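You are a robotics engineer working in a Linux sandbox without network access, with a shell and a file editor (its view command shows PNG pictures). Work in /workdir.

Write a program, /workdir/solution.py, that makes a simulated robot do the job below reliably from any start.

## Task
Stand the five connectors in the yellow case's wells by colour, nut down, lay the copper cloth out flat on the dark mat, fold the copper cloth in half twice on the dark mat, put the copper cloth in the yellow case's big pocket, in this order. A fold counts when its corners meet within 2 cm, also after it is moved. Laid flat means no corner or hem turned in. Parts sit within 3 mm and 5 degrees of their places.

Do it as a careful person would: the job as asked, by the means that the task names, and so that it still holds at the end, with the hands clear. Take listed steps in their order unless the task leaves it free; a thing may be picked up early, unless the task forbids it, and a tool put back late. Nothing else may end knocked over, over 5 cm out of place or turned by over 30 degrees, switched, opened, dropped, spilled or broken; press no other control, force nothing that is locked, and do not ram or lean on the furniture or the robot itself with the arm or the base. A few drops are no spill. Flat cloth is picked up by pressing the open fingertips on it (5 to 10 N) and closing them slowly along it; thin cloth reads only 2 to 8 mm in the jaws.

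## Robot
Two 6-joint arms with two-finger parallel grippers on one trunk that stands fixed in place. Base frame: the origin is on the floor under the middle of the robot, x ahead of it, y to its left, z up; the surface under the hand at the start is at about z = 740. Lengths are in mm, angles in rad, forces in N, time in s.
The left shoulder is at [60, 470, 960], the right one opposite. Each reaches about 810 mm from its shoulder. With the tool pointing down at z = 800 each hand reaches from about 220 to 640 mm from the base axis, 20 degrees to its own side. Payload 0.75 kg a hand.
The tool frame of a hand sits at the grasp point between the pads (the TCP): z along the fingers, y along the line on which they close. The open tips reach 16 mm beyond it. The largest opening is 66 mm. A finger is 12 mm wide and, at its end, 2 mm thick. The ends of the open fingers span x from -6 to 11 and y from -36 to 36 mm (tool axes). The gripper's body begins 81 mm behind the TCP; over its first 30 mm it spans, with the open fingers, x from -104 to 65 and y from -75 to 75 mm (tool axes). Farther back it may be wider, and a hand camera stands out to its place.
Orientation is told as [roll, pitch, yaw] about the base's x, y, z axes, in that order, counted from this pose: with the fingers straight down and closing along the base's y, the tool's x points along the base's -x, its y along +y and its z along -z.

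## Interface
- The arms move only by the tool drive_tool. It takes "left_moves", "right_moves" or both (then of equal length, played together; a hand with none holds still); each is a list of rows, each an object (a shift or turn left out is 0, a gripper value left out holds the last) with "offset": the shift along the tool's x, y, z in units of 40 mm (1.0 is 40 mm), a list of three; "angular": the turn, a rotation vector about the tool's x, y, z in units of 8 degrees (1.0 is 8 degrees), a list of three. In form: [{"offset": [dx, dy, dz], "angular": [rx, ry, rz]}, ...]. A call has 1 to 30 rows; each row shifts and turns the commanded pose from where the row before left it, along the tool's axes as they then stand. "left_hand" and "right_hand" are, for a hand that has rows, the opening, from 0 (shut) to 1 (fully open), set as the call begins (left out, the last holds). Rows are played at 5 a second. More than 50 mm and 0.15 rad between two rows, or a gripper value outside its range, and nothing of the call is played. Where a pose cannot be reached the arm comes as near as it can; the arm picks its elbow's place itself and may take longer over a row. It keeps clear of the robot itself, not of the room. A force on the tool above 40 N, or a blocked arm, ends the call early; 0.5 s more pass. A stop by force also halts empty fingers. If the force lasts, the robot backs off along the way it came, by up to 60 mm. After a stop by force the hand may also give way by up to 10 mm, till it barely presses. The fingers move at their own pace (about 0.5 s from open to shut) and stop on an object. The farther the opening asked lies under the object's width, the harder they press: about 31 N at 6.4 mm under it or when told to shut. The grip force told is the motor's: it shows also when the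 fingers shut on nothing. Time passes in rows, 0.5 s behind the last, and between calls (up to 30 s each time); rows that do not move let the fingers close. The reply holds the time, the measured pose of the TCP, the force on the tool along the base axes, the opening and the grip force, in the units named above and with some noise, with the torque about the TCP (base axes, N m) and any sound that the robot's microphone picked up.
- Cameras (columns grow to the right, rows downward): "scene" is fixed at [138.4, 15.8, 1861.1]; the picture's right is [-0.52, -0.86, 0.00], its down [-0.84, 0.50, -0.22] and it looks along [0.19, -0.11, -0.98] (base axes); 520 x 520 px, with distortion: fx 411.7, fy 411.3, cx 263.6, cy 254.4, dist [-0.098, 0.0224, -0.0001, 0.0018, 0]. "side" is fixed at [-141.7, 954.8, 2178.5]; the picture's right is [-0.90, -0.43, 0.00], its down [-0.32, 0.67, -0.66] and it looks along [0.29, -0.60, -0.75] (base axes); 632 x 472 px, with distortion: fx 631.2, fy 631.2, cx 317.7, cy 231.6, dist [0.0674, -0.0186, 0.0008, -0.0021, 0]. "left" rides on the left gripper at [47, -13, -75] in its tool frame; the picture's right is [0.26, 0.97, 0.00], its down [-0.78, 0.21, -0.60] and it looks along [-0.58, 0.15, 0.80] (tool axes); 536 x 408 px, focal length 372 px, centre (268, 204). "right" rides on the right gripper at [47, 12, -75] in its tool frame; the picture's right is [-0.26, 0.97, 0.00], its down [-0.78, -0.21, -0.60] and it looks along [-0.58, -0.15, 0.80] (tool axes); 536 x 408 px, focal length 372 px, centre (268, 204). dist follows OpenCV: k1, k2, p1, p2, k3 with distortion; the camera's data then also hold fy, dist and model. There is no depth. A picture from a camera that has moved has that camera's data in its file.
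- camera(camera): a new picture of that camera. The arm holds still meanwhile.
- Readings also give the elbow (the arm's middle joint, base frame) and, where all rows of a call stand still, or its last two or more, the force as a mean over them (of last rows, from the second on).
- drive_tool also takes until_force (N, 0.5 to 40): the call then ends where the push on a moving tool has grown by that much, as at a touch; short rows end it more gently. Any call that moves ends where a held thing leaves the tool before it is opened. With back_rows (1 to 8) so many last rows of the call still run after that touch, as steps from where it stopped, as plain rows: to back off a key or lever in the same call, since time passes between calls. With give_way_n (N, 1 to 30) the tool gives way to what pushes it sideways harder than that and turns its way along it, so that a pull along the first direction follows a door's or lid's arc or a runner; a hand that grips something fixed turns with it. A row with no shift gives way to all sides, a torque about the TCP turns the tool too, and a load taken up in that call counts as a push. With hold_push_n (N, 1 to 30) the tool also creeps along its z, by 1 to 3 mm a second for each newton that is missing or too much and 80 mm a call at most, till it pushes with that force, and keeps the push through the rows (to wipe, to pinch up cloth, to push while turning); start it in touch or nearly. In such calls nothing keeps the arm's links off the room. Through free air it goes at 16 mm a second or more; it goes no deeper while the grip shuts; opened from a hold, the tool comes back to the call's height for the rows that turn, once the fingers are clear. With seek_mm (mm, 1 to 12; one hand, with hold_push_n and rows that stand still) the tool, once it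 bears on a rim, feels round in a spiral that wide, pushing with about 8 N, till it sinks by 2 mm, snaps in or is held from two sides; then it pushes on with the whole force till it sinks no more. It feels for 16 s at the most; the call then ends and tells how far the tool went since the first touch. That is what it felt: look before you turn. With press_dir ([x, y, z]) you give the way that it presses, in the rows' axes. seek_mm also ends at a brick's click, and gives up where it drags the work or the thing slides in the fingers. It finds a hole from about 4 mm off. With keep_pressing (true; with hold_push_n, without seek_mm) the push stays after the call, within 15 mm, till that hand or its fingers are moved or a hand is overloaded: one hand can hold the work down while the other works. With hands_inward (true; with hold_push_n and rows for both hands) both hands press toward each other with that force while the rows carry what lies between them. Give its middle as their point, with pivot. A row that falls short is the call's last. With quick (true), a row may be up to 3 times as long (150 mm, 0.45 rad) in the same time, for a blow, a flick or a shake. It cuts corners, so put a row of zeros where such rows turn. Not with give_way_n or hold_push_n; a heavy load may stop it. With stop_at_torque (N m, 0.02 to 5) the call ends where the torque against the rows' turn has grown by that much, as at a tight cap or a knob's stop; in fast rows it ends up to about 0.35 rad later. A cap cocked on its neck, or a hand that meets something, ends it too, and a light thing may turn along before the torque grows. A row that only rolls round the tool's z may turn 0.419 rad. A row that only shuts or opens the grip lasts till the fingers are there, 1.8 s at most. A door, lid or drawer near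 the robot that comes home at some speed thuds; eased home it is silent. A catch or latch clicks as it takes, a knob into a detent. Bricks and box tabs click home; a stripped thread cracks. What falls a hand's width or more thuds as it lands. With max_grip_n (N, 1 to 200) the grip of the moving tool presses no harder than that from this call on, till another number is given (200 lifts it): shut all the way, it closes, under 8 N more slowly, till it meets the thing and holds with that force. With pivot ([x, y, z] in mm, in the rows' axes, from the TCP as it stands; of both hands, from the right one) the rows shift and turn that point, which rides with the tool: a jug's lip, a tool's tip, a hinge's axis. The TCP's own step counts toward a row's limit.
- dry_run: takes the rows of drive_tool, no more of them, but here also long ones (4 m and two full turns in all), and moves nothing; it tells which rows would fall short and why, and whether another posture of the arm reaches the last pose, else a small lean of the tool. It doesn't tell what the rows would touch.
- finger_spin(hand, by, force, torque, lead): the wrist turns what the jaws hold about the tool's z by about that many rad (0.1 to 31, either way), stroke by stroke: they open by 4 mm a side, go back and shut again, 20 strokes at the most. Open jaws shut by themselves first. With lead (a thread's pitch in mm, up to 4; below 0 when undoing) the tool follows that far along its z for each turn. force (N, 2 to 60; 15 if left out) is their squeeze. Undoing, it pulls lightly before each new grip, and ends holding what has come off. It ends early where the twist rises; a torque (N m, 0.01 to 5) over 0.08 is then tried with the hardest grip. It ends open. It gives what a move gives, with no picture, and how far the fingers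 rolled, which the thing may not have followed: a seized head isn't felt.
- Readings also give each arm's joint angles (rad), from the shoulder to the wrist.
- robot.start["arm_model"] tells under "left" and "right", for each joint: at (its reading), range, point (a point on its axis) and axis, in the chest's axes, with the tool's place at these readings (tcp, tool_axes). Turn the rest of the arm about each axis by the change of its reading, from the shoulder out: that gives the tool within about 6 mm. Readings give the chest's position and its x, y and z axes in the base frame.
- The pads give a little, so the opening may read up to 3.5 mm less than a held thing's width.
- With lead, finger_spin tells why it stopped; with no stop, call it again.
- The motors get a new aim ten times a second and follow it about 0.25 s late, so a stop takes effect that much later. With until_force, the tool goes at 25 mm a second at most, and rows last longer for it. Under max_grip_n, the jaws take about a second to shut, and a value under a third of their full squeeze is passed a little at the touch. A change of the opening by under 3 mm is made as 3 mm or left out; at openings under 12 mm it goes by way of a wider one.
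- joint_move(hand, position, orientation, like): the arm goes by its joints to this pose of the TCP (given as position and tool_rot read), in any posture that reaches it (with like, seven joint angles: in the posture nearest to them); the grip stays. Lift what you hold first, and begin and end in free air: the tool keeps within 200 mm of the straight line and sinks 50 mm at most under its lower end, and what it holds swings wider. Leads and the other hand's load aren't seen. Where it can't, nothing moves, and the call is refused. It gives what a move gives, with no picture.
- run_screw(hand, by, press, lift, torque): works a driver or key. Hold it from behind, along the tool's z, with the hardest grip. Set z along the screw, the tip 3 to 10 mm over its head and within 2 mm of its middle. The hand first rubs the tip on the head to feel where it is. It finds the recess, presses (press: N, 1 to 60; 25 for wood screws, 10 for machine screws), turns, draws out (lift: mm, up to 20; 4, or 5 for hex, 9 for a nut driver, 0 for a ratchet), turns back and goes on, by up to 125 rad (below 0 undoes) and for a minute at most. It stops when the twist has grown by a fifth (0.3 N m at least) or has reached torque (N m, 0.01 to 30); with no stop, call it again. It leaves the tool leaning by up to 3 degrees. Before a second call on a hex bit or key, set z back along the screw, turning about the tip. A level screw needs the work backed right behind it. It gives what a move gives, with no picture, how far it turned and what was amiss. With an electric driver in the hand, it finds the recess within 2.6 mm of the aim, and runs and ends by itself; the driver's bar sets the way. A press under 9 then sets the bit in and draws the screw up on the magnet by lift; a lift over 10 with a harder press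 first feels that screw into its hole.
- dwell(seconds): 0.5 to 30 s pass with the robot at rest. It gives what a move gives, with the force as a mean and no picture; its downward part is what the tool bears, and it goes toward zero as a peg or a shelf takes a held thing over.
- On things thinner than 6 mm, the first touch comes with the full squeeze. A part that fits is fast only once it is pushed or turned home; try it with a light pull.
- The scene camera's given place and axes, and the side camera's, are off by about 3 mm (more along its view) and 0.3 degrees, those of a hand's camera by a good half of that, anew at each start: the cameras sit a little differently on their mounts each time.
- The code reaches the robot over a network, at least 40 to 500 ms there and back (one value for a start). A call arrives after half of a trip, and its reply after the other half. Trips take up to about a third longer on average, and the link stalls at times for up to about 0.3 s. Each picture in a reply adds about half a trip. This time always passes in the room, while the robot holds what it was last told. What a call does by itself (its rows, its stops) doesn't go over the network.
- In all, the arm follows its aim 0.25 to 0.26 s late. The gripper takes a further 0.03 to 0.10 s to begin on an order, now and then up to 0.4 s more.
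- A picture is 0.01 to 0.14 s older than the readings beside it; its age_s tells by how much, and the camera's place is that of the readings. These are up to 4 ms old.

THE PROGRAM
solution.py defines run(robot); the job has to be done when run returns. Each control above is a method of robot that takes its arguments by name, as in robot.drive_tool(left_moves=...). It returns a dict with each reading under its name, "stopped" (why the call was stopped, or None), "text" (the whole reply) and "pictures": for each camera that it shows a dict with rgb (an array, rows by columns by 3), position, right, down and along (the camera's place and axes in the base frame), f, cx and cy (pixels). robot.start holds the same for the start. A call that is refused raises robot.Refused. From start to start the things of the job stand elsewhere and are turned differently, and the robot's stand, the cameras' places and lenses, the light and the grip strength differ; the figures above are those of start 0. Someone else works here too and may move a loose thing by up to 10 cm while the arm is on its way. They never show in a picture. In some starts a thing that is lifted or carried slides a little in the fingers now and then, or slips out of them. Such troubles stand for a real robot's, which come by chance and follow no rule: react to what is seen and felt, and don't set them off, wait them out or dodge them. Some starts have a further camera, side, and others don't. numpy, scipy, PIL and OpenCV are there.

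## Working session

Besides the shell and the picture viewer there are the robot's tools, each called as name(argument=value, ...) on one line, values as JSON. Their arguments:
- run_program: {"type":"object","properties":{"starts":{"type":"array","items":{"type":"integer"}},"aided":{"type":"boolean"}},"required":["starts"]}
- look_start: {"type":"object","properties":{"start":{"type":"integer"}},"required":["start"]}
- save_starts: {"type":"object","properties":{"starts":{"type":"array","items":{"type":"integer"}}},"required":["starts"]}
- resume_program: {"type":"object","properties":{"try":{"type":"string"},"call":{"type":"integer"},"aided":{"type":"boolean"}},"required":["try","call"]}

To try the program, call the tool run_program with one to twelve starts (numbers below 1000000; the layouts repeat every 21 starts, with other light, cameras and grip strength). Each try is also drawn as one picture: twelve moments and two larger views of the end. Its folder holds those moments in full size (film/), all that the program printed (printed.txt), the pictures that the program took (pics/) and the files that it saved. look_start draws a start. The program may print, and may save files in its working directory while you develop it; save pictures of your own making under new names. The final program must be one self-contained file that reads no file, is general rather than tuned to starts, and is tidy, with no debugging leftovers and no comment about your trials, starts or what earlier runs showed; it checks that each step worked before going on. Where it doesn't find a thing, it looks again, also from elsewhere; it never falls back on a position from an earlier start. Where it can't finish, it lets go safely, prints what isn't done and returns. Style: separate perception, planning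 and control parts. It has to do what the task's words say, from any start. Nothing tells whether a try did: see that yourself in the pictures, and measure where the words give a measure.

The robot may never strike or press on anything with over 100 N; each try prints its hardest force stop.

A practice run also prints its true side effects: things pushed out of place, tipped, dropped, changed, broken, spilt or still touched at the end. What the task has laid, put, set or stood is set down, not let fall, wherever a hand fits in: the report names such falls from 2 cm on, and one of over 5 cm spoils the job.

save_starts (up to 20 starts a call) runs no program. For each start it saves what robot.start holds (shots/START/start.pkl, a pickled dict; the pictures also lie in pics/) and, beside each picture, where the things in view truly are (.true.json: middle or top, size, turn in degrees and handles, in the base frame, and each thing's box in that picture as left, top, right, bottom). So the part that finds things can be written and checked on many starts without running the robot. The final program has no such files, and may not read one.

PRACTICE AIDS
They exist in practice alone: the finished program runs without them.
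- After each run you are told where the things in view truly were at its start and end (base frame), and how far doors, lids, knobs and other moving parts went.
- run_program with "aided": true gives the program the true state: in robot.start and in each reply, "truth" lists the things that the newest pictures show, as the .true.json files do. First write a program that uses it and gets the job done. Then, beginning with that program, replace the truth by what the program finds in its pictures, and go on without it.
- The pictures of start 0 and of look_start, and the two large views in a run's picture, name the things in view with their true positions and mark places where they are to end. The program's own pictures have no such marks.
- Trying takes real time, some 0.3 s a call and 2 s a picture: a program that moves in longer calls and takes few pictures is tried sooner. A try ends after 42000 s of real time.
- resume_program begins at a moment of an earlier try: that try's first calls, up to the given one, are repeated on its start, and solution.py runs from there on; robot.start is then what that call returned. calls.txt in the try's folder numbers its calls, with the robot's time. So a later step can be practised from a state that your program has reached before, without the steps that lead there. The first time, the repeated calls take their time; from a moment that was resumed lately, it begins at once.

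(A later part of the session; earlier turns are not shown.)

```bash
cd /workdir; cat src/35_cloth* ; cat dev/c7.py dev/c8.py dev/e71.py dev/e70.py dev/e60.py
```

```text
# ======================================================================================
# Perception: the cloth
# ======================================================================================

TABLE = Plan((150, -660), (740, 640), 1.5)
SEEN_WIDER = 5.0


class Tip:
    """A pointed place on the cloth's outline.

    flaw is how far it is from a square corner, rise how high it stands over the table.
    """

    def __init__(self, xy, outward, flaw=0.0, rise=0.0):
        self.xy, self.outward, self.flaw, self.rise = np.asarray(xy, float), unit(outward), flaw, rise

    def shifted(self, by):
        return Tip(self.xy + by, self.outward, self.flaw, self.rise)

    def inside(self, depth):
        return self.shifted(-depth * self.outward)

    def flat(self):
        """The tip as it would lie if it were not raised."""
        return Tip(self.xy + min(self.rise ** 2 / 40, self.rise) * self.outward, self.outward, self.flaw)


def copper_map(view, grid, z):
    """Where on a grid of points at that height the picture shows copper cloth."""
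    pixels = view.project(at_height(grid, z))
    chroma = view.sample(view.chroma, pixels)
    redness = chroma[..., 0] - 0.45 * chroma[..., 1]
    seen = view.shows(pixels, none_of(DARK, RED, YELLOW))
    slate = ndimage.maximum_filter(view.labels == SLATE, 7)
    mask = seen & (redness > np.where(view.pick(slate, pixels, False), 0.14, 0.17))
    return cv2.morphologyEx(mask.astype(np.uint8), cv2.MORPH_OPEN, np.ones((3, 3)))


class Shape:
    """The cloth's outline from above, as points STEP mm apart, anticlockwise."""

    STEP = 2.0

    def __init__(self, contour):
        if cv2.contourArea(contour.astype(np.float32), True) < 0:
            contour = contour[::-1]
        contour = ndimage.gaussian_filter1d(contour, 1.2, axis=0, mode="wrap")
        closed = np.vstack([contour, contour[:1]])
        run = np.r_[0, np.cumsum(norm(np.diff(closed, axis=0)))]
        stations = np.arange(0, run[-1], self.STEP)
        self.points = np.stack([np.interp(stations, run, closed[:, k]) for k in (0, 1)], 1)
        moments = cv2.moments(self.points.astype(np.float32))
        self.share = moments["m00"] / CLOTH_SIDE ** 2
        self.middle = np.array([moments["m10"], moments["m01"]]) / moments["m00"]

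    @staticmethod
    def seen_in(view):
        """The largest patch of cloth on the table, or None."""
        contours, _ = cv2.findContours(copper_map(view, TABLE.xy, MAT_Z + 2), cv2.RETR_EXTERNAL, cv2.CHAIN_APPROX_NONE)
        largest = max(contours, key=cv2.contourArea, default=None)
        if largest is None or cv2.contourArea(largest) * TABLE.cell ** 2 < 0.05 * CLOTH_SIDE ** 2:
            return None
        return Shape(TABLE.to_xy(largest[:, 0]))

    def stretch(self, index, first, last):
        """The points from first to last mm along the outline from a point."""
        steps = np.arange(round(first / self.STEP), round(last / self.STEP) + 1)
        return self.points[(index + steps) % len(self.points)]

    def tip_at(self, index, leg=40):
        legs = [self.stretch(index, -leg, -8)[::-1], self.stretch(index, 8, leg)]
        ways = [unit(part[-4:].mean(0) - part[:4].mean(0)) for part in legs]
        bends = [np.abs((part - part.mean(0)) @ left_of(along)).max() for part, along in zip(legs, ways)]
        angle = wrap(heading(ways[0]) - heading(ways[1]) - np.pi) + np.pi
        normals = left_of(np.array(ways))
        point = self.points[index]
        offsets = [(part.mean(0) - point) @ normal for part, normal in zip(legs, normals)]
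        blunt = norm(np.linalg.lstsq(normals, offsets, rcond=0.1)[0])
        flaw = sum(bends) + max(0.0, blunt - 3) + 20 * abs(angle - np.pi / 2)
        outward = unit(point - self.stretch(index, -24, 24).mean(0))
        return Tip(point + 2.5 * outward, outward, flaw)

    def tips(self):
        """All pointed places, the most like a corner first."""
        before, after = (np.roll(self.points, k, 0) for k in (8, -8))
        bulge = ((self.points - before) * -left_of(unit(after - before))).sum(1)
        peaks = (bulge == ndimage.maximum_filter1d(bulge, 15, mode="wrap")) & (bulge > 4)
        return sorted((self.tip_at(index) for index in np.flatnonzero(peaks)), key=lambda tip: tip.flaw)

    def farthest(self, direction):
        return self.tip_at(int((self.points @ direction).argmax()))

    def core(self):
        """A place deep inside it, toward the near left."""
        places = Plan(self.points.min(0), self.points.max(0), 10.0).xy.reshape(-1, 2)
        return min(places, key=lambda xy: max(self.beyond(xy), -65) + 0.03 * (xy[0] - xy[1]))

    def box(self):
        """The corners of the tightest rectangle round it, anticlockwise."""
        corners = cv2.boxPoints(cv2.minAreaRect(self.points.astype(np.float32))).astype(float)
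        return corners[np.argsort(heading((corners - corners.mean(0)).T))]

    def corners(self):
        """The tips toward the rectangle's corners."""
        box = self.box()
        return [self.farthest(unit(box[k] - box[k - 1]) + unit(box[k] - box[k - 3])) for k in range(4)]

    def frame(self):
        """Where the outer lines of its four sides meet, anticlockwise from the near right."""
        box = self.box()
        normals, offsets = [], []
        for a, b in zip(np.roll(box, 1, 0), box):
            along = unit(b - a)
            run, depth = (self.points - a) @ along, (self.points - a) @ left_of(along)
            near = (depth < 45) & (np.abs(run / norm(b - a) - 0.5) < 0.38)
            run, depth, line = run[near], depth[near], np.zeros(2)
            for slack in (20, 10, 5, 3, 3) * int(near.sum() > 10):
                miss = depth - np.polyval(line, run)
                line = np.polyfit(run, depth, 1, w=1 / np.hypot(1, np.maximum(miss, -0.3 * miss) * 2 / slack))
            normals.append(left_of(along) - line[0] * along)
            offsets.append(normals[-1] @ a + line[1])
        return np.array([np.linalg.solve([normals[k], normals[k - 3]], [offsets[k], offsets[k - 3]]) for k in range(4)])

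    def beyond(self, xy):
        """How far a point lies outside the outline (below 0: inside)."""
        return -cv2.pointPolygonTest(self.points.astype(np.float32), (float(xy[0]), float(xy[1])), True)

    def dents(self, least):
        """Places where the outline falls short of its frame by more than that, the deepest first."""
        corners = self.frame()
        border = np.vstack([np.linspace(a, b, 40, endpoint=False) for a, b in zip(corners, np.roll(corners, -1, 0))])
        depths = np.array([self.beyond(xy) for xy in border])
        dents = []
        for k in np.argsort(-depths):
            if depths[k] > least and all(norm(border[k] - dent.xy) > 65 for dent in dents):
                inner = self.points[norm(self.points - border[k]) < depths[k] + 2].mean(0)
                dents.append(Tip(inner, border[k] - inner, flaw=depths[k]))
        return dents


def side_middles(corners):
    """The middles of a frame's sides with their ways outward: right, far, left, near."""
    middles = (corners + np.roll(corners, -1, 0)) / 2
    return [Tip(middles[k], middles[k] - middles[k - 2]) for k in range(4)]


def frame_tips(corners):
    """A frame's corners with their ways outward: near right, far right, far left, near left."""
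    return [Tip(corners[k], unit(corners[k] - corners[k - 1]) + unit(corners[k] - corners[k - 3])) for k in range(4)]


def side_lengths(corners):
    return norm(np.roll(corners, -1, 0) - corners)


def tip_near(view, tip, z, slack):
    """The tip as a hand's camera shows it from close by; None if it isn't within slack."""
    plan = Plan(tip.xy - 25 - slack, tip.xy + 25 + slack, 0.75)
    offsets = plan.xy[copper_map(view, plan.xy, z + tip.rise) > 0] - tip.xy
    along, across = offsets @ tip.outward, offsets @ left_of(tip.outward)
    near = (np.abs(across) < max(16, 0.7 * slack)) & (along > -10 - slack)
    if near.sum() < 40:
        return None
    reach = along[near] - 0.15 * np.abs(across[near])
    offset = offsets[near][reach > reach.max() - 0.8].mean(0)
    return tip.shifted(offset) if norm(offset) < slack else None


def tip_in_space(inner, outer, tip, z, slack):
    """The tip with its rise, from a view from over the cloth and one from over the tip."""
    first, second = (tip_near(view, Tip(tip.xy, tip.outward, tip.flaw), z, slack) for view in (inner, outer))
    if first is None or second is None:
        return second
    slopes = [(seen.xy - view.eye[:2]) / (view.eye[2] - z) for seen, view in ((first, inner), (second, outer))]
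    rise = np.clip((first.xy - second.xy) @ tip.outward / ((slopes[0] - slopes[1]) @ tip.outward), 0, 30)
    return Tip(second.xy - rise * slopes[1], tip.outward, tip.flaw, rise)


def hem_near(view, spot, z, slack=25):
    """The spot moved onto the hem as a hand's camera shows it; None if no hem is within slack."""
    runs, across = np.arange(-slack, slack, 0.5), np.arange(-22, 22.1, 2)
    grid = spot.xy + runs[None, :, None] * spot.outward + across[:, None, None] * left_of(spot.outward)
    ends = [runs[line > 0].max() for line in copper_map(view, grid, z) if line.any()]
    if len(ends) < 8 or np.median(ends) > slack - 2:
        return None
    return spot.shifted(np.median(ends) * spot.outward)


def lies_at(view, hem, z):
    """Whether cloth lies on the mat just inside that place of a hem."""
    runs, across = np.arange(4, 14, 0.5), np.arange(-12, 12.1, 1)
    grid = hem.xy - runs[None, :, None] * hem.outward + across[:, None, None] * left_of(hem.outward)
    return copper_map(view, grid, z).mean() > 0.5


def bluntness(view, corner, z):
    """By how much a corner of the flat cloth is cut off, as a hand's camera shows it."""
    plan = Plan(corner.xy - 60, corner.xy + 60, 0.75)
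    points = plan.xy[copper_map(view, plan.xy, z) > 0]
    if not len(points):
        return 60.0
    slant = 0.6
    right, ahead, left = ((points @ turned(corner.outward, angle)).max() for angle in (-slant, 0.0, slant))
    return ((right + left) / 2 / np.cos(slant) - ahead) / np.tan(slant)


def innermost_line(shade):
    """The thin dark line that crosses all rows of a grey picture nearest to its plain first columns.

    Gives its column in each row.
    """
    slopes = np.arange(-2, 3)
    curvatures = [ndimage.gaussian_filter(shade, 1.6, order=order) for order in ((2, 0), (1, 1), (0, 2))]
    gains = []
    for slope in slopes:
        a, b = unit((-slope, 1))
        ridge = a * a * curvatures[0] + 2 * a * b * curvatures[1] + b * b * curvatures[2]
        ridge = sum(np.roll(ridge, (k, k * slope), (0, 1)) for k in range(-int(7 * b), int(7 * b) + 1))
        grain = 1.48 * np.median(np.abs(ridge[:, :60])) + 1e-6
        strength = np.clip(ridge / grain - 1.7, -1, 1.2) * np.exp((200 - np.arange(shade.shape[1])) / 80)
        gains.append(strength - 0.25 * (abs(slope) != 1))
    total, steps = np.zeros(shade.shape[1]), []
    for gain in np.swapaxes(gains, 0, 1):
        options = gain + [ndimage.shift(total, slope, order=0, cval=-1e9) for slope in slopes]
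        total = options.max(0)
        steps.append(slopes[options.argmax(0)])
    columns = [int(total.argmax())]
    for step in steps[:0:-1]:
        columns.append(columns[-1] - step[columns[-1]])
    return columns[::-1]


class Stack:
    """The free corners of the folded cloth from close by: the top layer's, and those that show under it.

    spread is how far apart they lie, offset the way from the top one to the others.
    """

    def __init__(self, view, corner, z):
        across, along = np.arange(-50, 50.1, 0.5), np.arange(-115, 20, 0.5)
        grid = corner.xy + across[:, None, None] * left_of(corner.outward) + along[None, :, None] * corner.outward
        shade = view.sample(view.logs.mean(-1), view.project(at_height(grid, z + 6)))
        edge = grid[np.arange(len(grid)), innermost_line(shade)]
        reach = ndimage.gaussian_filter1d(edge @ corner.outward, 2)
        self.top = edge[reach > reach.max() - 0.7].mean(0)

        chroma = view.sample(cv2.GaussianBlur(view.chroma, (0, 0), 1), view.project(at_height(grid, z + 2)))
        alike = norm(chroma - np.median(chroma[:, :60], (0, 1))) < 0.4
        patches = ndimage.label(ndimage.binary_opening(alike, np.ones((3, 3))))[0]
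        cloth = grid[patches == np.bincount(patches[:, :60].ravel()).argmax()]
        lower = np.array([cloth[(cloth @ turned(corner.outward, angle)).argmax()] for angle in (-0.45, 0.45)])
        self.offset = lower.mean(0) - self.top
        self.spread = max(*norm(lower - self.top), norm(lower[0] - lower[1]))

def I(a): return str(np.rint(a).astype(int).tolist()).replace(' ','')
def F1(a): return str(np.round(np.asarray(a,float),1).tolist()).replace(' ','')
def _fmt(a):
    if isinstance(a,Tip): return 'Tip(%s,%d,f%.0f)'%(I(a.xy),heading(a.outward)/DEG,a.flaw)
    if isinstance(a,Connector): return a.name
    if isinstance(a,dict): return '{'+' '.join(k[0]+':'+_fmt(v) for k,v in a.items())+'}'
    if isinstance(a,(Shape,list)) or callable(a): return ''
    if isinstance(a,np.ndarray): return I(a)
    return '%.2f'%a if isinstance(a,float) else str(a)
SUM=[]; LIMIT=[1e9]
class TimeUp(Exception): pass
def _wrap(cls,name,after=None,short=None,before=None):
    f=getattr(cls,name)
    def g(self,*a,**k):
        if short:
            if self.rig.readings['clock']>LIMIT[0]: raise TimeUp
            print('[%d] %s t=%d'%(NCALL[0],name.upper(),self.rig.readings['clock']),*[_fmt(x) for x in a]); SUM.append(short+(a[0].name[0] if a and isinstance(a[0],Connector) else ''))
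        if before: before(self,*a,**k)
        try: r=f(self,*a,**k)
        except Setback as e:
            if short and not hasattr(e,'told'): print('   [%d] SETBACK'%NCALL[0],e); SUM.append('!'); e.told=1
            raise
        if after: after(self,r,*a,**k)
        return r
    g.__name__=name
    setattr(cls,name,g)
def corners_now(job):
    t=cloth_truth(job)
    return np.array(t['own_corners'],float) if t else None
def meet(c,strip):
    D=norm(c[:,None]-c[None]); return np.sort(D,1)[:,1].max() if strip else D.max()
def _shape(self,shape):
    t=cloth_truth(self.job); F=shape.frame()
    c=np.array(t['own_corners']) if t else np.zeros((4,3))
    print('[%d] SHAPE %.3f/%s'%(NCALL[0],shape.share,t and t['lies_open']),'true',I(c))
    last=[s for s in ['x']+SUM if s[0] in 'DSLBFWGx'][-1].replace('Dt','Ft')
    if shape.share>.68 or last[0] in 'FW': print('      frame',I(F),I(side_lengths(F)),[_fmt(d) for d in shape.dents(8)])
    SUM.append('%d'%(100*t['lies_open']) if t else '?')
    if last[0] in 'FW' and t:
        m=meet(c,t['lies_open']>.4); print('      MEET %.0f'%m,'beyond %.0f'%beyond_pocket(shape,self.job.case) if last=='W' else ''); SUM.append('(%.0f)'%m)
def _touch(self,r,poses,gap,push):
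    print('   [%d] touch %d'%(NCALL[0],gap),*['%s miss%s at%s yaw %.0f lean %.0f'%(h[0],I((self.rig.pose(h)-p)[:3]),I(self.tips(h)[:2]),p[3]/DEG,norm(p[4:])/DEG) for h,p in poses.items()])
def _shut(self,r,hands,push,*a,**k):
    c=''
    if isinstance(self,Spreading):
        self.rig.look(list(hands)[0]); c=corners_now(self.job)
    print('   [%d] gaps'%NCALL[0],[self.rig.gap(h) for h in hands],'at',[I(self.tips(h)-(0,0,744))+I(self.rig.pose(h)[4:]/DEG) for h in hands],'' if c is None or len(c)==0 else I(c))
def _take(self,r,*a,**k): print('   took',_fmt(r))
def _loc(self,r,spots,poses): print('   located',*['%s%s rise %.0f'%(h[0],I(r[h].xy-spots[h].xy),r[h].rise) for h in r])
def _hems(self,r,hems,*a,**k): c=corners_now(self.job); print('   [%d] hems'%NCALL[0],*[h[0]+I(r[h].xy-hems[h].xy) for h in r],'' if c is None else I(c))
def _prerel(self,poses,*a,**k):
    if isinstance(self,Folding):
        self.rig.look('left' if 'left' in poses else 'scene'); c=corners_now(self.job); print('   [%d] low'%NCALL[0],[I(self.tips(h)-(0,0,744)) for h in poses],'' if c is None else I(c))
_slide=Rig.slide
def slide(self,hand,start,finish,push):
    a=self.pose(hand)-start; _slide(self,hand,start,finish,push); print('   [%d] slid'%NCALL[0],hand[0],I(finish[:2]),'miss',I(a[:3]),I((self.pose(hand)-finish)[:3]))
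Rig.slide=slide
_wrap(Handling,'locate',_loc); _wrap(Folding,'find_hems',_hems); pass
_wrap(Handling,'shape',_shape); _wrap(Handling,'touch_down',_touch); _wrap(Handling,'shut',_shut); _wrap(Handling,'take',_take)
for n,s in (('open_out','O'),('lay_again','A'),('lay_by_near_edge','An'),('turn_over','At'),('draw_out','D'),('lay_triangle','S'),('lay_by_edge','L'),('smooth','B'),('fetch','G')): _wrap(Spreading,n,short=s)
for n,s in (('halve','F1'),('quarter','F2'),('square_up','FQ'),('stow','W')): _wrap(Folding,n,short=s)

def true_conn(job,c):
    for t in job.rig.readings.get('truth') or []:
        if t['name'].startswith(c.name): return t
def _round(self,r,*a): print('   [%d] loose'%NCALL[0],{k:(I(w[:3,3]),'up' if w[2,2]>.9 else int(heading(-w[:2,2])/DEG),round(float(s),2)) for k,(w,s) in self.loose.items()},'seated',sorted(self.seated))
def _picked(self,r,c,gap,plan): p=self.rig.pose('right'); print('   [%d] picked'%NCALL[0],I(p[:3]),I(p[3:]/DEG),'gap',self.rig.gap('right'),'held',F1(self.held[:3,3]))
def _aim(self,r,c): print('   [%d] aim held'%NCALL[0],F1(self.held[:3,3]),I(self.held[:2,2]/DEG),'case',F1(self.job.case[:2]),'depth %.0f'%self.depth())
def _line(self,r,c,yaw): print('   [%d] mouth'%NCALL[0],F1((self.rig.pose('right')-r)[:3]),'yaw',int(yaw/DEG))
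def _press(self,r): print('   [%d] pressed depth %.1f'%(NCALL[0],self.depth())); SUM.extend(['p']*(not r))
def _carried(self,r,c,goal): print('   [%d] carried, low %.0f'%(NCALL[0],self.lowest(c,self.rig.pose('right'))))
def _seat(self,r,c): t=true_conn(self.job,c); print('   truth',t and (t['centre'],t.get('foot_top_z')),'well',I(self.well(c)))
_wrap(Seating,'look_round',_round); _wrap(Seating,'pick_up',_picked); _wrap(Seating,'aim',_aim); _wrap(Seating,'line_up',_line); _wrap(Seating,'press_home',_press); _wrap(Seating,'carry',_carried)
_wrap(Seating,'seat',_seat,short='s'); _wrap(Seating,'stand_up',short='u'); _wrap(Seating,'set_down',short='d')
_lies=lies_at
def lies_at(view,hem,z):
    r=_lies(view,hem,z); c=corners_now(JOB[0]); print('   [%d] lifted'%NCALL[0],I(moved(view.tool,TIP*UP)-(0,0,744)),'TOP ONLY' if r else 'lower held','' if c is None else I(c)); SUM.extend(['t']*int(r)); return r
_carry=Handling.carry
def carry(self,stations,**k):
    _carry(self,stations,**k)
    if isinstance(self,Folding) and k.get('rest')==3:
        self.rig.look('scene'); c=corners_now(self.job); print('   [%d] hanging'%NCALL[0],[I(self.tips(h)-(0,0,744)) for h in stations[0]],'' if c is None else I(c))
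Handling.carry=carry

_carry2=Handling.carry
def carry(self,stations,**k):
    if isinstance(self,Folding) and SUM[-1] in('FQ','W') and len(stations)>3:
        n=3 if SUM[-1]=='FQ' else len(stations)-2
        _carry2(self,stations[:n],**k); self.rig.look('scene'); c=corners_now(self.job); print('   [%d] towing'%NCALL[0],I(self.tips('right')-(0,0,744)),'' if c is None else I(c)); _carry2(self,stations[n:],**k)
    else: _carry2(self,stations,**k)
ORDER=[[0,1,2,3]]
def _order(self,shape):
    c=corners_now(self.job)
    if c is None: return
    m=c.mean(0); ORDER[0]=[int(np.argmax((c[:,:2]-m[:2])@d)) for d in ((-1,-1),(1,-1),(1,1),(-1,1))]; print('   order',ORDER[0])
_wrap(Folding,'halve',before=_order)
def REL(job):
    c=corners_now(job)
    if c is None: return ''
    c=c[ORDER[0]]; return ' '.join(I(c[k]-c[0]) for k in (1,2,3))+' bottom '+I(c[0])+' 3d %.0f'%meet(c,0)
def _stack(self,r,shape):
    print('   [%d] STACK %.1f'%(NCALL[0],r),'offset',I(self.stack.offset),'top',I(self.stack.top),REL(self.job)); SUM.append('e%.0f'%r)
def _above(self,tips,z=MAT_Z):
    for h,v in self.look_along({h:Tip(t.xy,-t.outward) for h,t in tips.items()},-35).items(): print('   [%d] ABOVE'%NCALL[0],h,F1(tips[h].xy),F1(tips[h].outward*100))
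def _prestack(self,shape):
    if support_z(shape.middle,self.job.mat,self.job.case)==MAT_Z: _above(self,{'left':frame_tips(shape.frame())[3]})
_wrap(Folding,'look_at_stack',_stack,before=_prestack)
_wrap(Folding,'draw_top',short='Dt')
_bl=bluntness
def bluntness(view,corner,z):
    r=_bl(view,corner,z); c=corners_now(JOB[0]); t=''
    if c is not None:
        k=norm(c[:,:2]-corner.xy).argmin(); d=np.sort(norm(c-c[k]))[1:3]; t='short %.0f z %.0f sides %s'%((corner.xy-c[k,:2])@corner.outward,c[k,2]-743,I(d))
    print('   [%d] BLUNT %.1f'%(NCALL[0],r),I(corner.xy),t); return r
def _fold(self,r,fold,run,tilt): print('   [%d] FOLDGRIP'%NCALL[0],'run %d tilt %.2f'%(run,tilt),'held' if r else 'MISSED',I(fold.xy),REL(self.job)); SUM.append('g%.0f'%self.rig.gap('right') if r else 'm')
_wrap(Folding,'take_fold',_fold)

_strip=Folding.look_at_strip
def look_at_strip(self,shape):
    t=frame_tips(shape.frame()); _above(self,{'left':t[3],'right':t[0]}); r=_strip(self,shape); c=corners_now(self.job); SUM.append('e%.0f'%r)
    if c is None: return r
    c=c[ORDER[0]]; print('   [%d] STRIP %.1f'%(NCALL[0],r),'L',I(c[3]-c[2]),'R',I(c[0]-c[1]))
    return meet(c,1)-5 if BY_TRUTH[0] else r
BY_TRUTH=[False]
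Folding.look_at_strip=look_at_strip

_lbe=Spreading.lay_by_edge
def lay_by_edge(self):
    print('   [%d] FACE'%NCALL[0],self.held['left'].face,self.rig.gap('left'),self.rig.gap('right')); _lbe(self)
Spreading.lay_by_edge=lay_by_edge

def conn_truth(job):
    return ' '.join('%s%s/%s'%(t['name'][0],I(t['centre']),t.get('tilt')) for t in job.rig.readings.get('truth') or [] if t['name'].split()[0] in CONNECTORS)
def _rnd(self,r,*a): print('      true',conn_truth(self.job))
_wrap(Seating,'look_round',_rnd)
def _spot(self,r,c): t=true_conn(self.job,c); print('   [%d] spot'%NCALL[0],I(moved(r,c.length/2*UP)),'up' if r[2,2]>.9 else int(heading(-r[:2,2])/DEG),'%.2f'%self.loose[c.name][1],t and (t['centre'],t['tilt']))
_wrap(Seating,'spot',_spot)
def _rec(self,c): print('   [%d] recover held'%NCALL[0],self.held is not None,'gap',self.rig.gap('right'),'at',I(self.rig.pose('right')[:3]))
_wrap(Seating,'recover',before=_rec)
DROPS={}; RNG=[None]
_sc=Seating.carry
def carry(self,c,goal):
    if DROPS.pop(c.name,0):
        now=self.rig.pose('right'); rng=RNG[0]; f=rng.uniform(0,1)
        via,height=low_path(now[:2],goal[:2],self.posts(c)); start,end=(raised(p,height-self.lowest(c,p)) for p in (now,goal))
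        mid=np.r_[via,(start+end)[2:]/2]; p=start+2*f*(mid-start) if f<.5 else mid+(2*f-1)*(end-mid)
        self.glide(raised(start,6),pace=12)
        if f>.5: self.glide(mid,pace=20)
        p[4:]+=0.25*way(rng.uniform(1.6,4.7)); self.glide(p,pace=20)
        self.rig.still(['right'],3,gaps={'right':2*c.radius+12}); self.rig.still(['right'],2,gaps={'right':0}); SUM.append('X'); print('   [%d] DROPPED'%NCALL[0],I(p[:3]))
        raise Setback('dropped')
    _sc(self,c,goal)
Seating.carry=carry
def experiment(job):
    LIMIT[0]=900
    RNG[0]=np.random.default_rng(int(abs(job.rig.readings['right_position'][1])*1000+abs(job.rig.readings['left_position'][0])*10))
    for n in RNG[0].permutation(list(CONNECTORS))[:3]: DROPS[str(n)]=1
    try:
        job.survey(); print('mat',job.mat,'case',job.case)
        SUM.append('END%s'%Seating(job).run())
    except TimeUp: SUM.append('TIME')
    finally: builtins.print(*SUM,'t%d'%job.rig.readings['clock'])

def conn_truth(job):
    return ' '.join('%s%s%s'%(t['name'][0],I(t['centre']),t.get('foot_top_z')) for t in job.rig.readings.get('truth') or [] if 'connector' in t['name'] or t['name']=='yellow case')
_note=Seating.note
def note(self,view):
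    _note(self,view); print('   [%d] note'%NCALL[0],{k:(I(w[:3,3]),'up' if w[2,2]>.9 else int(heading(-w[:2,2])/DEG),round(float(s),2)) for k,(w,s) in self.loose.items()},'| true',conn_truth(self.job))
Seating.note=note
def _rec(self,c): print('   [%d] recover held'%NCALL[0],self.held is not None,'gap',self.rig.gap('right'),'at',I(self.rig.pose('right')[:3]))
_wrap(Seating,'recover',before=_rec)
def experiment(job):
    LIMIT[0]=620
    try:
        job.survey(); print('mat',job.mat,'case',job.case)
        SUM.append('END%s'%Seating(job).run())
    except TimeUp: SUM.append('TIME')
    finally: builtins.print(*SUM,'t%d'%job.rig.readings['clock'])
def experiment(job):
    LIMIT[0]=640; BY_TRUTH[0]=True
    v=int(abs(job.rig.readings['right_position'][1])*10)%2
    Spreading.BACK_TILT=(1.1,1.4)[v]
    SUM.append('V%d'%v)
    try:
        job.survey(); print('mat',job.mat,'case',job.case)
        SUM.append('END%d'%len(Packing(job).run()))
    except TimeUp: SUM.append('TIME')
    finally: builtins.print(*SUM,'t%d'%job.rig.readings['clock'])
```

```bash
cd /workdir; head -330 src/80_cloth*
```

```text
# ======================================================================================
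# Control: the cloth
# ======================================================================================

SIDE = {"left": 1, "right": -1}
SLOW_GRIP, FIRM_GRIP = 7.8, 25.0
SLOW_JAW_STEP = 1.65
SAME_FACE, OTHER_FACE = 1, -1


class Pinch:
    """A way to pinch up an edge: the inner finger stands on cloth of that bulk, the outer one sweeps the mat.

    depth is how far the middle between the open fingers lies inside the edge.
    """

    def __init__(self, gap, depth, push, bulk=0.0, most_tilt=0.0):
        self.gap, self.depth, self.push, self.bulk, self.most_tilt = gap, depth, push, bulk, most_tilt

    def tilt(self, gap):
        """The tilt that keeps the outer finger down at that opening."""
        return min(np.arcsin(min(1.0, self.bulk / max(gap, 1.0))), self.most_tilt) + 1.5 * DEG

    def sweep(self, gap, outer, count):
        """Rows that keep the inner fingertip still while the fingers close. outer: the sign of the way outward."""
        def about_inner(opening):
            return frame(np.eye(3), (0, -outer * opening / 2, TIP))

        frames = [np.eye(4)]
        for k in range(1, count + 1):
            opening = max(0.0, gap - 2 * SLOW_JAW_STEP * k)
            roll = twist(np.r_[outer * (self.tilt(opening) - self.tilt(gap)), 0, 0, 0, 0, 0])
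            frames.append(about_inner(gap + 6) @ roll @ np.linalg.inv(about_inner(opening)))
        return steps_through(frames)


class Underhand(Pinch):
    """A pinch in which the outer finger lies still under the cloth and the inner one comes down on it."""

    def sweep(self, gap, outer, count):
        return super().sweep(gap, -outer, count)


# Pinches that are tried one after another till one holds.
ONE_LAYER = [Pinch(38, 12, 5), Pinch(46, 16, 5), Pinch(56, 21, 6)]
FOUR_LAYERS = [Pinch(42, 4, 6, 6.5, 0.33), Pinch(60, 18, 7, 6.5, 0.33)]
# Ridge pinches: opening, push.
RIDGES = [(42, 7), (46, 8.5)]
CREASE_RIDGES = [(44, 8.5), (46, 10)]


def in_reach(poses):
    if any(p is None for p in poses.values()):
        raise Setback("the cloth is out of reach")
    return poses


class Hold:
    """How a hand holds a tip: its yaw and lean at the pinch, the way to its outer finger, where on
    the flat cloth the fingertips are, counted from the tip, and which face is to come up."""

    SLIP = 3.5

    def __init__(self, p, gap, tip):
        self.yaw, self.lean, self.face = p[3], p[4:], SAME_FACE
        self.outer = left_of(way(p[3])) * np.sign(left_of(way(p[3])) @ tip.outward)
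        self.skew = wrap(heading(self.outer) - heading(tip.outward))
        offset = moved(frame_of(p), TIP * UP)[:2] - (gap / 2 - self.SLIP) * self.outer - tip.xy
        self.depth, self.aside = -offset @ tip.outward, offset @ left_of(tip.outward)

    def place(self, tip):
        """Where the fingertips are when the held tip lies there."""
        return tip.xy - self.depth * tip.outward + self.face * self.aside * left_of(tip.outward)

    def turn(self, outward):
        """The turn of the hand after which the held tip lies that way."""
        return wrap(heading(self.face * turned(outward, self.face * self.skew)) - heading(self.outer))


class Handling:
    """Takes, carries and lays the cloth."""

    # The fingers let go low and tilted outward: a tip that was bent upright would stay raised.
    LAY_TILT, LAY_HEIGHT = 0.6, 17.0
    CREEP = 1.0

    def __init__(self, job):
        self.job, self.rig, self.arms, self.held = job, job.rig, job.rig.arms, job.held

    def shape(self):
        return self.job.first_seen(Shape.seen_in, "cloth", [hand for hand in HANDS if hand not in self.held])

    def floor(self, hand, xy=None):
        """The height at which this hand meets what lies under the cloth."""
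        z = MAT_Z if xy is None else support_z(xy, self.job.mat, self.job.case)
        return z + self.job.touch[HANDS.index(hand)]

    def holds(self, hand):
        return 0.9 < self.rig.gap(hand) < 20

    def tips(self, hand):
        return moved(self.rig.tool(hand), TIP * UP)

    def move(self, stations, **options):
        """Leads the hands through stations (hand: pose)."""
        stopped = self.rig.glide({hand: [station[hand] for station in stations] for hand in stations[0]}, **options)
        if stopped and stopped != OUT_OF_REACH:
            raise Setback(stopped)

    def carry(self, stations, **options):
        self.move(stations, **options)
        if not all(self.holds(hand) for hand in stations[0]):
            raise Setback("the cloth has left the fingers")

    def hover(self, poses):
        """Brings the open hands to these poses from above, with an idle hand out of the way."""
        self.job.park(*(hand for hand in HANDS if hand not in poses and hand not in self.held))
        over = {hand: self.arms[hand].reaching(p[:2], 870, p[3], p[4:]) for hand, p in poses.items()}
        near = all(norm(self.rig.pose(hand)[:2] - p[:2]) < 75 for hand, p in poses.items())
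        self.move([over] * (not near) + [poses], pace=25 if near else 45, gaps=dict.fromkeys(poses, FULL_GAP), rest=1)

    def look_along(self, sights, run):
        """Close-ups of places (hand: tip) along their outward ways, if the hands turn so, from run mm short of them."""
        poses = {}
        for hand, sight in sights.items():
            bearing = self.arms[hand].bearing(sight.xy)
            yaw = bearing + np.clip(wrap(heading(sight.outward) - bearing), -2.1, 2.1)
            over_case = (np.abs(unplaced(self.job.case, sight.xy)) < CASE_HALF).all()
            poses[hand] = self.arms[hand].reaching(sight.xy - run * way(yaw), 853 if over_case else 815, yaw)
        self.move([poses], pace=45, rest=1, gaps=dict.fromkeys(poses, FULL_GAP))
        return {hand: self.rig.look(hand) for hand in sights}

    def pinch_poses(self, spots, pinch):
        return in_reach({hand: pinch_pose(self.arms[hand], tip.flat(), self.floor(hand, tip.xy) + pinch.bulk / 2,
                                          pinch.depth, pinch.tilt(pinch.gap)) for hand, tip in spots.items()})

    def locate(self, spots, poses):
        """Looks at each tip from two places over its pinch."""
        views = {hand: [] for hand in spots}
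        for inward in (50, 0):
            shifts = {hand: inward * tip.outward + 14 * way(poses[hand][3]) for hand, tip in spots.items()}
            self.hover({hand: backed(poses[hand], 50) - np.r_[shift, 0, 0, 0, 0] for hand, shift in shifts.items()})
            for hand in spots:
                views[hand].append(self.rig.look(hand))
        found = {hand: tip_in_space(*views[hand], tip, self.floor(hand, tip.xy), 32) for hand, tip in spots.items()}
        if None in found.values():
            raise Setback("a corner is not where it was")
        return found

    def take(self, spots, pinches=ONE_LAYER, aimed=True):
        """Pinches a tip with each hand; if aimed, where the hand's camera shows it."""
        spots, waiting = dict(spots), list(spots)
        for pinch in pinches:
            if aimed:
                seeking = {hand: spots[hand] for hand in waiting}
                spots.update(self.locate(seeking, self.pinch_poses(seeking, pinch)))
            poses = self.pinch_poses({hand: spots[hand] for hand in waiting}, pinch)
            self.hover({hand: backed(p, 42) for hand, p in poses.items()})
            self.rig.descend(poses, [30, 20], backed)
            for hand in waiting if aimed else []:
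                seen = tip_near(self.rig.look(hand), spots[hand], self.floor(hand, spots[hand].xy), 10) or spots[hand]
                poses[hand][:2] += seen.xy - spots[hand].xy
                spots[hand] = seen
            self.touch_down(poses, pinch.gap, pinch.push)
            self.held.update({hand: Hold(self.rig.pose(hand), pinch.gap, spots[hand].flat()) for hand in waiting})
            self.shut(waiting, pinch.push, pinch)
            waiting = self.empty_handed(waiting)
            if not waiting:
                return spots
        raise Setback("the fingers get no hold on the cloth")

    def ridge_poses(self, spots, lean=0.0):
        return in_reach({hand: ridge_pose(self.arms[hand], spot, self.floor(hand, spot.xy), lean)
                         for hand, spot in spots.items()})

    def take_ridges(self, spots, lean=0.0, ridges=RIDGES):
        """Pinches a ridge of the upper layer with each hand, with as much cloth from either side."""
        waiting = list(spots)
        for gap, push in ridges:
            poses = self.ridge_poses({hand: spots[hand] for hand in waiting}, lean)
            self.rig.descend(poses, [30, 20], backed)
            self.touch_down(poses, gap, push)
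            self.held.update({hand: Hold(self.rig.pose(hand), gap, spots[hand]) for hand in waiting})
            self.shut(waiting, push)
            waiting = self.empty_handed(waiting)
            if not waiting:
                return
        raise Setback("the fingers get no hold on the cloth")

    def empty_handed(self, hands):
        """Opens and lifts those of the hands that have shut on nothing. Gives them."""
        empty = [hand for hand in hands if not self.holds(hand)]
        if empty:
            self.rig.still(empty, 1, gaps=dict.fromkeys(empty, 20))
            self.move([self.lift_off(empty, 40)])
        return empty

    def touch_down(self, poses, gap, push):
        """Presses the open fingertips down at these poses. Under the load they creep away from the shoulder."""
        rig = self.rig
        poses = {hand: p - np.r_[self.CREEP * way(self.arms[hand].bearing(p)), 0, 0, 0, 0] for hand, p in poses.items()}
        for height in (12, 10, 9):
            rig.descend(poses, [height], gaps=dict.fromkeys(poses, gap))
            if all(norm(rig.pose(hand)[:2] - p[:2]) < 2.5 for hand, p in poses.items()):
                break
        rig.descend(poses, [3, -2])
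        for _ in range(3):
            rig.still(poses, 4, hold_push_n=push)
            heights = {hand: rig.pose(hand)[2] - p[2] for hand, p in poses.items()}
            if max(heights.values()) < 6:
                break
        for hand, height in heights.items():
            self.job.touch[HANDS.index(hand)] += 0.3 * np.clip(height, -3, 3)

    def shut(self, hands, push, pinch=None):
        """Closes slowly; with the hands at rest, or moving as a pinch at an edge calls for."""
        count = int(max(self.rig.gap(hand) for hand in hands) / 2 / SLOW_JAW_STEP) + 4
        rows = dict.fromkeys(hands, [np.zeros(6)] * count)
        for hand in hands if pinch else []:
            outer = np.sign(self.rig.tool(hand)[:2, 1] @ self.held[hand].outer)
            rows[hand] = pinch.sweep(self.rig.gap(hand), outer, count)
        shut = dict.fromkeys(hands, 0)
        self.rig.drive(rows, gaps=shut, hold_push_n=push, max_grip_n=SLOW_GRIP)
        self.rig.still(hands, 2, gaps=shut, hold_push_n=push, max_grip_n=FIRM_GRIP)

    def station(self, places, height, turns, leans=None):
        """Poses with the fingertips that high over the mat, each hand turned from its yaw at the pinch."""
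        poses = {}
        for hand, xy in places.items():
            arm = self.arms[hand]
            yaw = np.clip(self.held[hand].yaw + turns[hand], arm.bearing(xy) - 2.3, arm.bearing(xy) + 2.3)
            poses[hand] = arm.reaching(xy, self.floor(hand) + height, yaw, leans[hand] if leans else (0.0, 0.0))
        return poses

    def over(self, targets, height, tilt=0.0, shift=(0.0, 0.0)):
        """Poses that have the held tips over their targets."""
        return self.station({hand: self.held[hand].place(tip) + shift for hand, tip in targets.items()}, height,
                            {hand: self.held[hand].turn(tip.outward) for hand, tip in targets.items()},
                            {hand: -tilt * tip.outward for hand, tip in targets.items()})

    def lift_off(self, hands, height=30):
        return {hand: raised(self.rig.pose(hand), height) for hand in hands}

    def release(self, poses, gap=22):
        """Comes down to the poses, opens and draws the fingers back, so that nothing is taken along."""
        self.rig.descend(poses, [12, 5, 0])
        self.rig.still(poses, 1, gaps=dict.fromkeys(poses, gap))
        away = {hand: withdrawn(p, 40) for hand, p in poses.items()}
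        self.move([away, {hand: raised(p, 30) for hand, p in away.items()}], pace=12)
        for hand in poses:
            del self.held[hand]

    def let_go(self):
        """Lowers whatever the hands still hold to the mat, and opens them."""
        holding = [hand for hand in self.held if self.holds(hand)]
        places = {hand: self.tips(hand)[:2] for hand in holding}
        if any(self.tips(hand)[2] > MAT_Z + 40 for hand in holding):
            middle = np.mean(list(places.values()), 0)
            shift = np.clip((420, self.job.mat[1] / 2) - middle, -400, 400)
            turns = dict.fromkeys(holding, 0.0)
            places = {hand: xy + shift for hand, xy in places.items()}
            height = max(self.tips(hand)[2] for hand in holding) - MAT_Z
            self.rig.glide({hand: [self.station({hand: xy}, z, turns)[hand] for z in (max(height, 130), 30)]
                            for hand, xy in places.items()}, pace=20)
        self.rig.still(HANDS, 2, gaps=dict.fromkeys(HANDS, 40))
        self.held.clear()


class Spreading(Handling):
    """Lays the cloth out flat."""

    EDGE_HEIGHT = 40.0
    # The hands draw the cloth this far toward the robot as they lay it.
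    DRAWN_ALONG = 8.0
    # A roll is this long only if it hangs from a corner.
    FULL_ROLL = 365.0
    # A pinch bends a tip up. With the hands tilted so far, the cloth's weight bends it back.
    BACK_TILT = 0.9

    def fetch(self, shape):
        """Takes the cloth by its upper layer, wherever it is, and lays it down anew on the left of the mat."""
        spot = shape.core()
        on_mat = support_z(spot, self.job.mat, self.job.case) <= MAT_Z
        hand = "left" if on_mat and norm(spot - self.arms["left"].shoulder[:2]) < 710 else "right"
        spots = {hand: Tip(spot, spot - self.arms[hand].shoulder[:2])}
        self.hover({hand: backed(self.ridge_poses(spots)[hand], 60)})
        self.take_ridges(spots)
        if hand == "left":
            self.draw_out(spot, self.roll_line())
            self.put_down("left")
        else:
            heap = np.array([380.0, 30.0])
            self.carry([self.lift_off([hand]), self.station({hand: spot}, 340, {hand: 0.0}),
                        self.station({hand: heap + (0, 60)}, 340, {hand: 0.0})], pace=25)
            self.release(self.station({hand: heap}, 45, {hand: 0.0}), 40)

    def roll_line(self):
        return max(340, self.job.mat[0] - 108)

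    def put_down(self, hand):
        self.release({hand: raised(self.rig.pose(hand), MAT_Z + self.LAY_HEIGHT - self.tips(hand)[2])})

    def open_out(self, shape):
        """From a heap by way of a roll and a triangle, which show the corners one after the other."""
        tip, x = best_tip(self.arms["left"], shape), self.roll_line()
        for tries_left in (2, 1, 0):
            if not self.held:
                self.take({"left": tip})
            self.draw_out(shape.middle, x)
            shape = self.shape()
            tip = shape.farthest((0.0, -1.0))
            if hangs_over(shape, self.job.mat):
                x += 45
                continue
            if norm(tip.xy - self.tips("left")[:2]) > self.FULL_ROLL or not tries_left:
                break
            self.put_down("left")
        self.take({"right": tip})
        corner = self.lay_triangle()
        neighbours = [tip for tip in self.shape().tips()
                      if -55 < norm(tip.xy - corner.xy) - CLOTH_SIDE < 35 and tip.xy[0] < corner.xy[0] - 120]
        if not neighbours:
            raise Setback("no second corner shows")
        self.take({"left": neighbours[0]})
        self.lay_by_edge()

    def draw_out(self, start, x):
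        """Hangs the cloth from the left hand and draws it out to the left: a corner ends up as its tail."""
```

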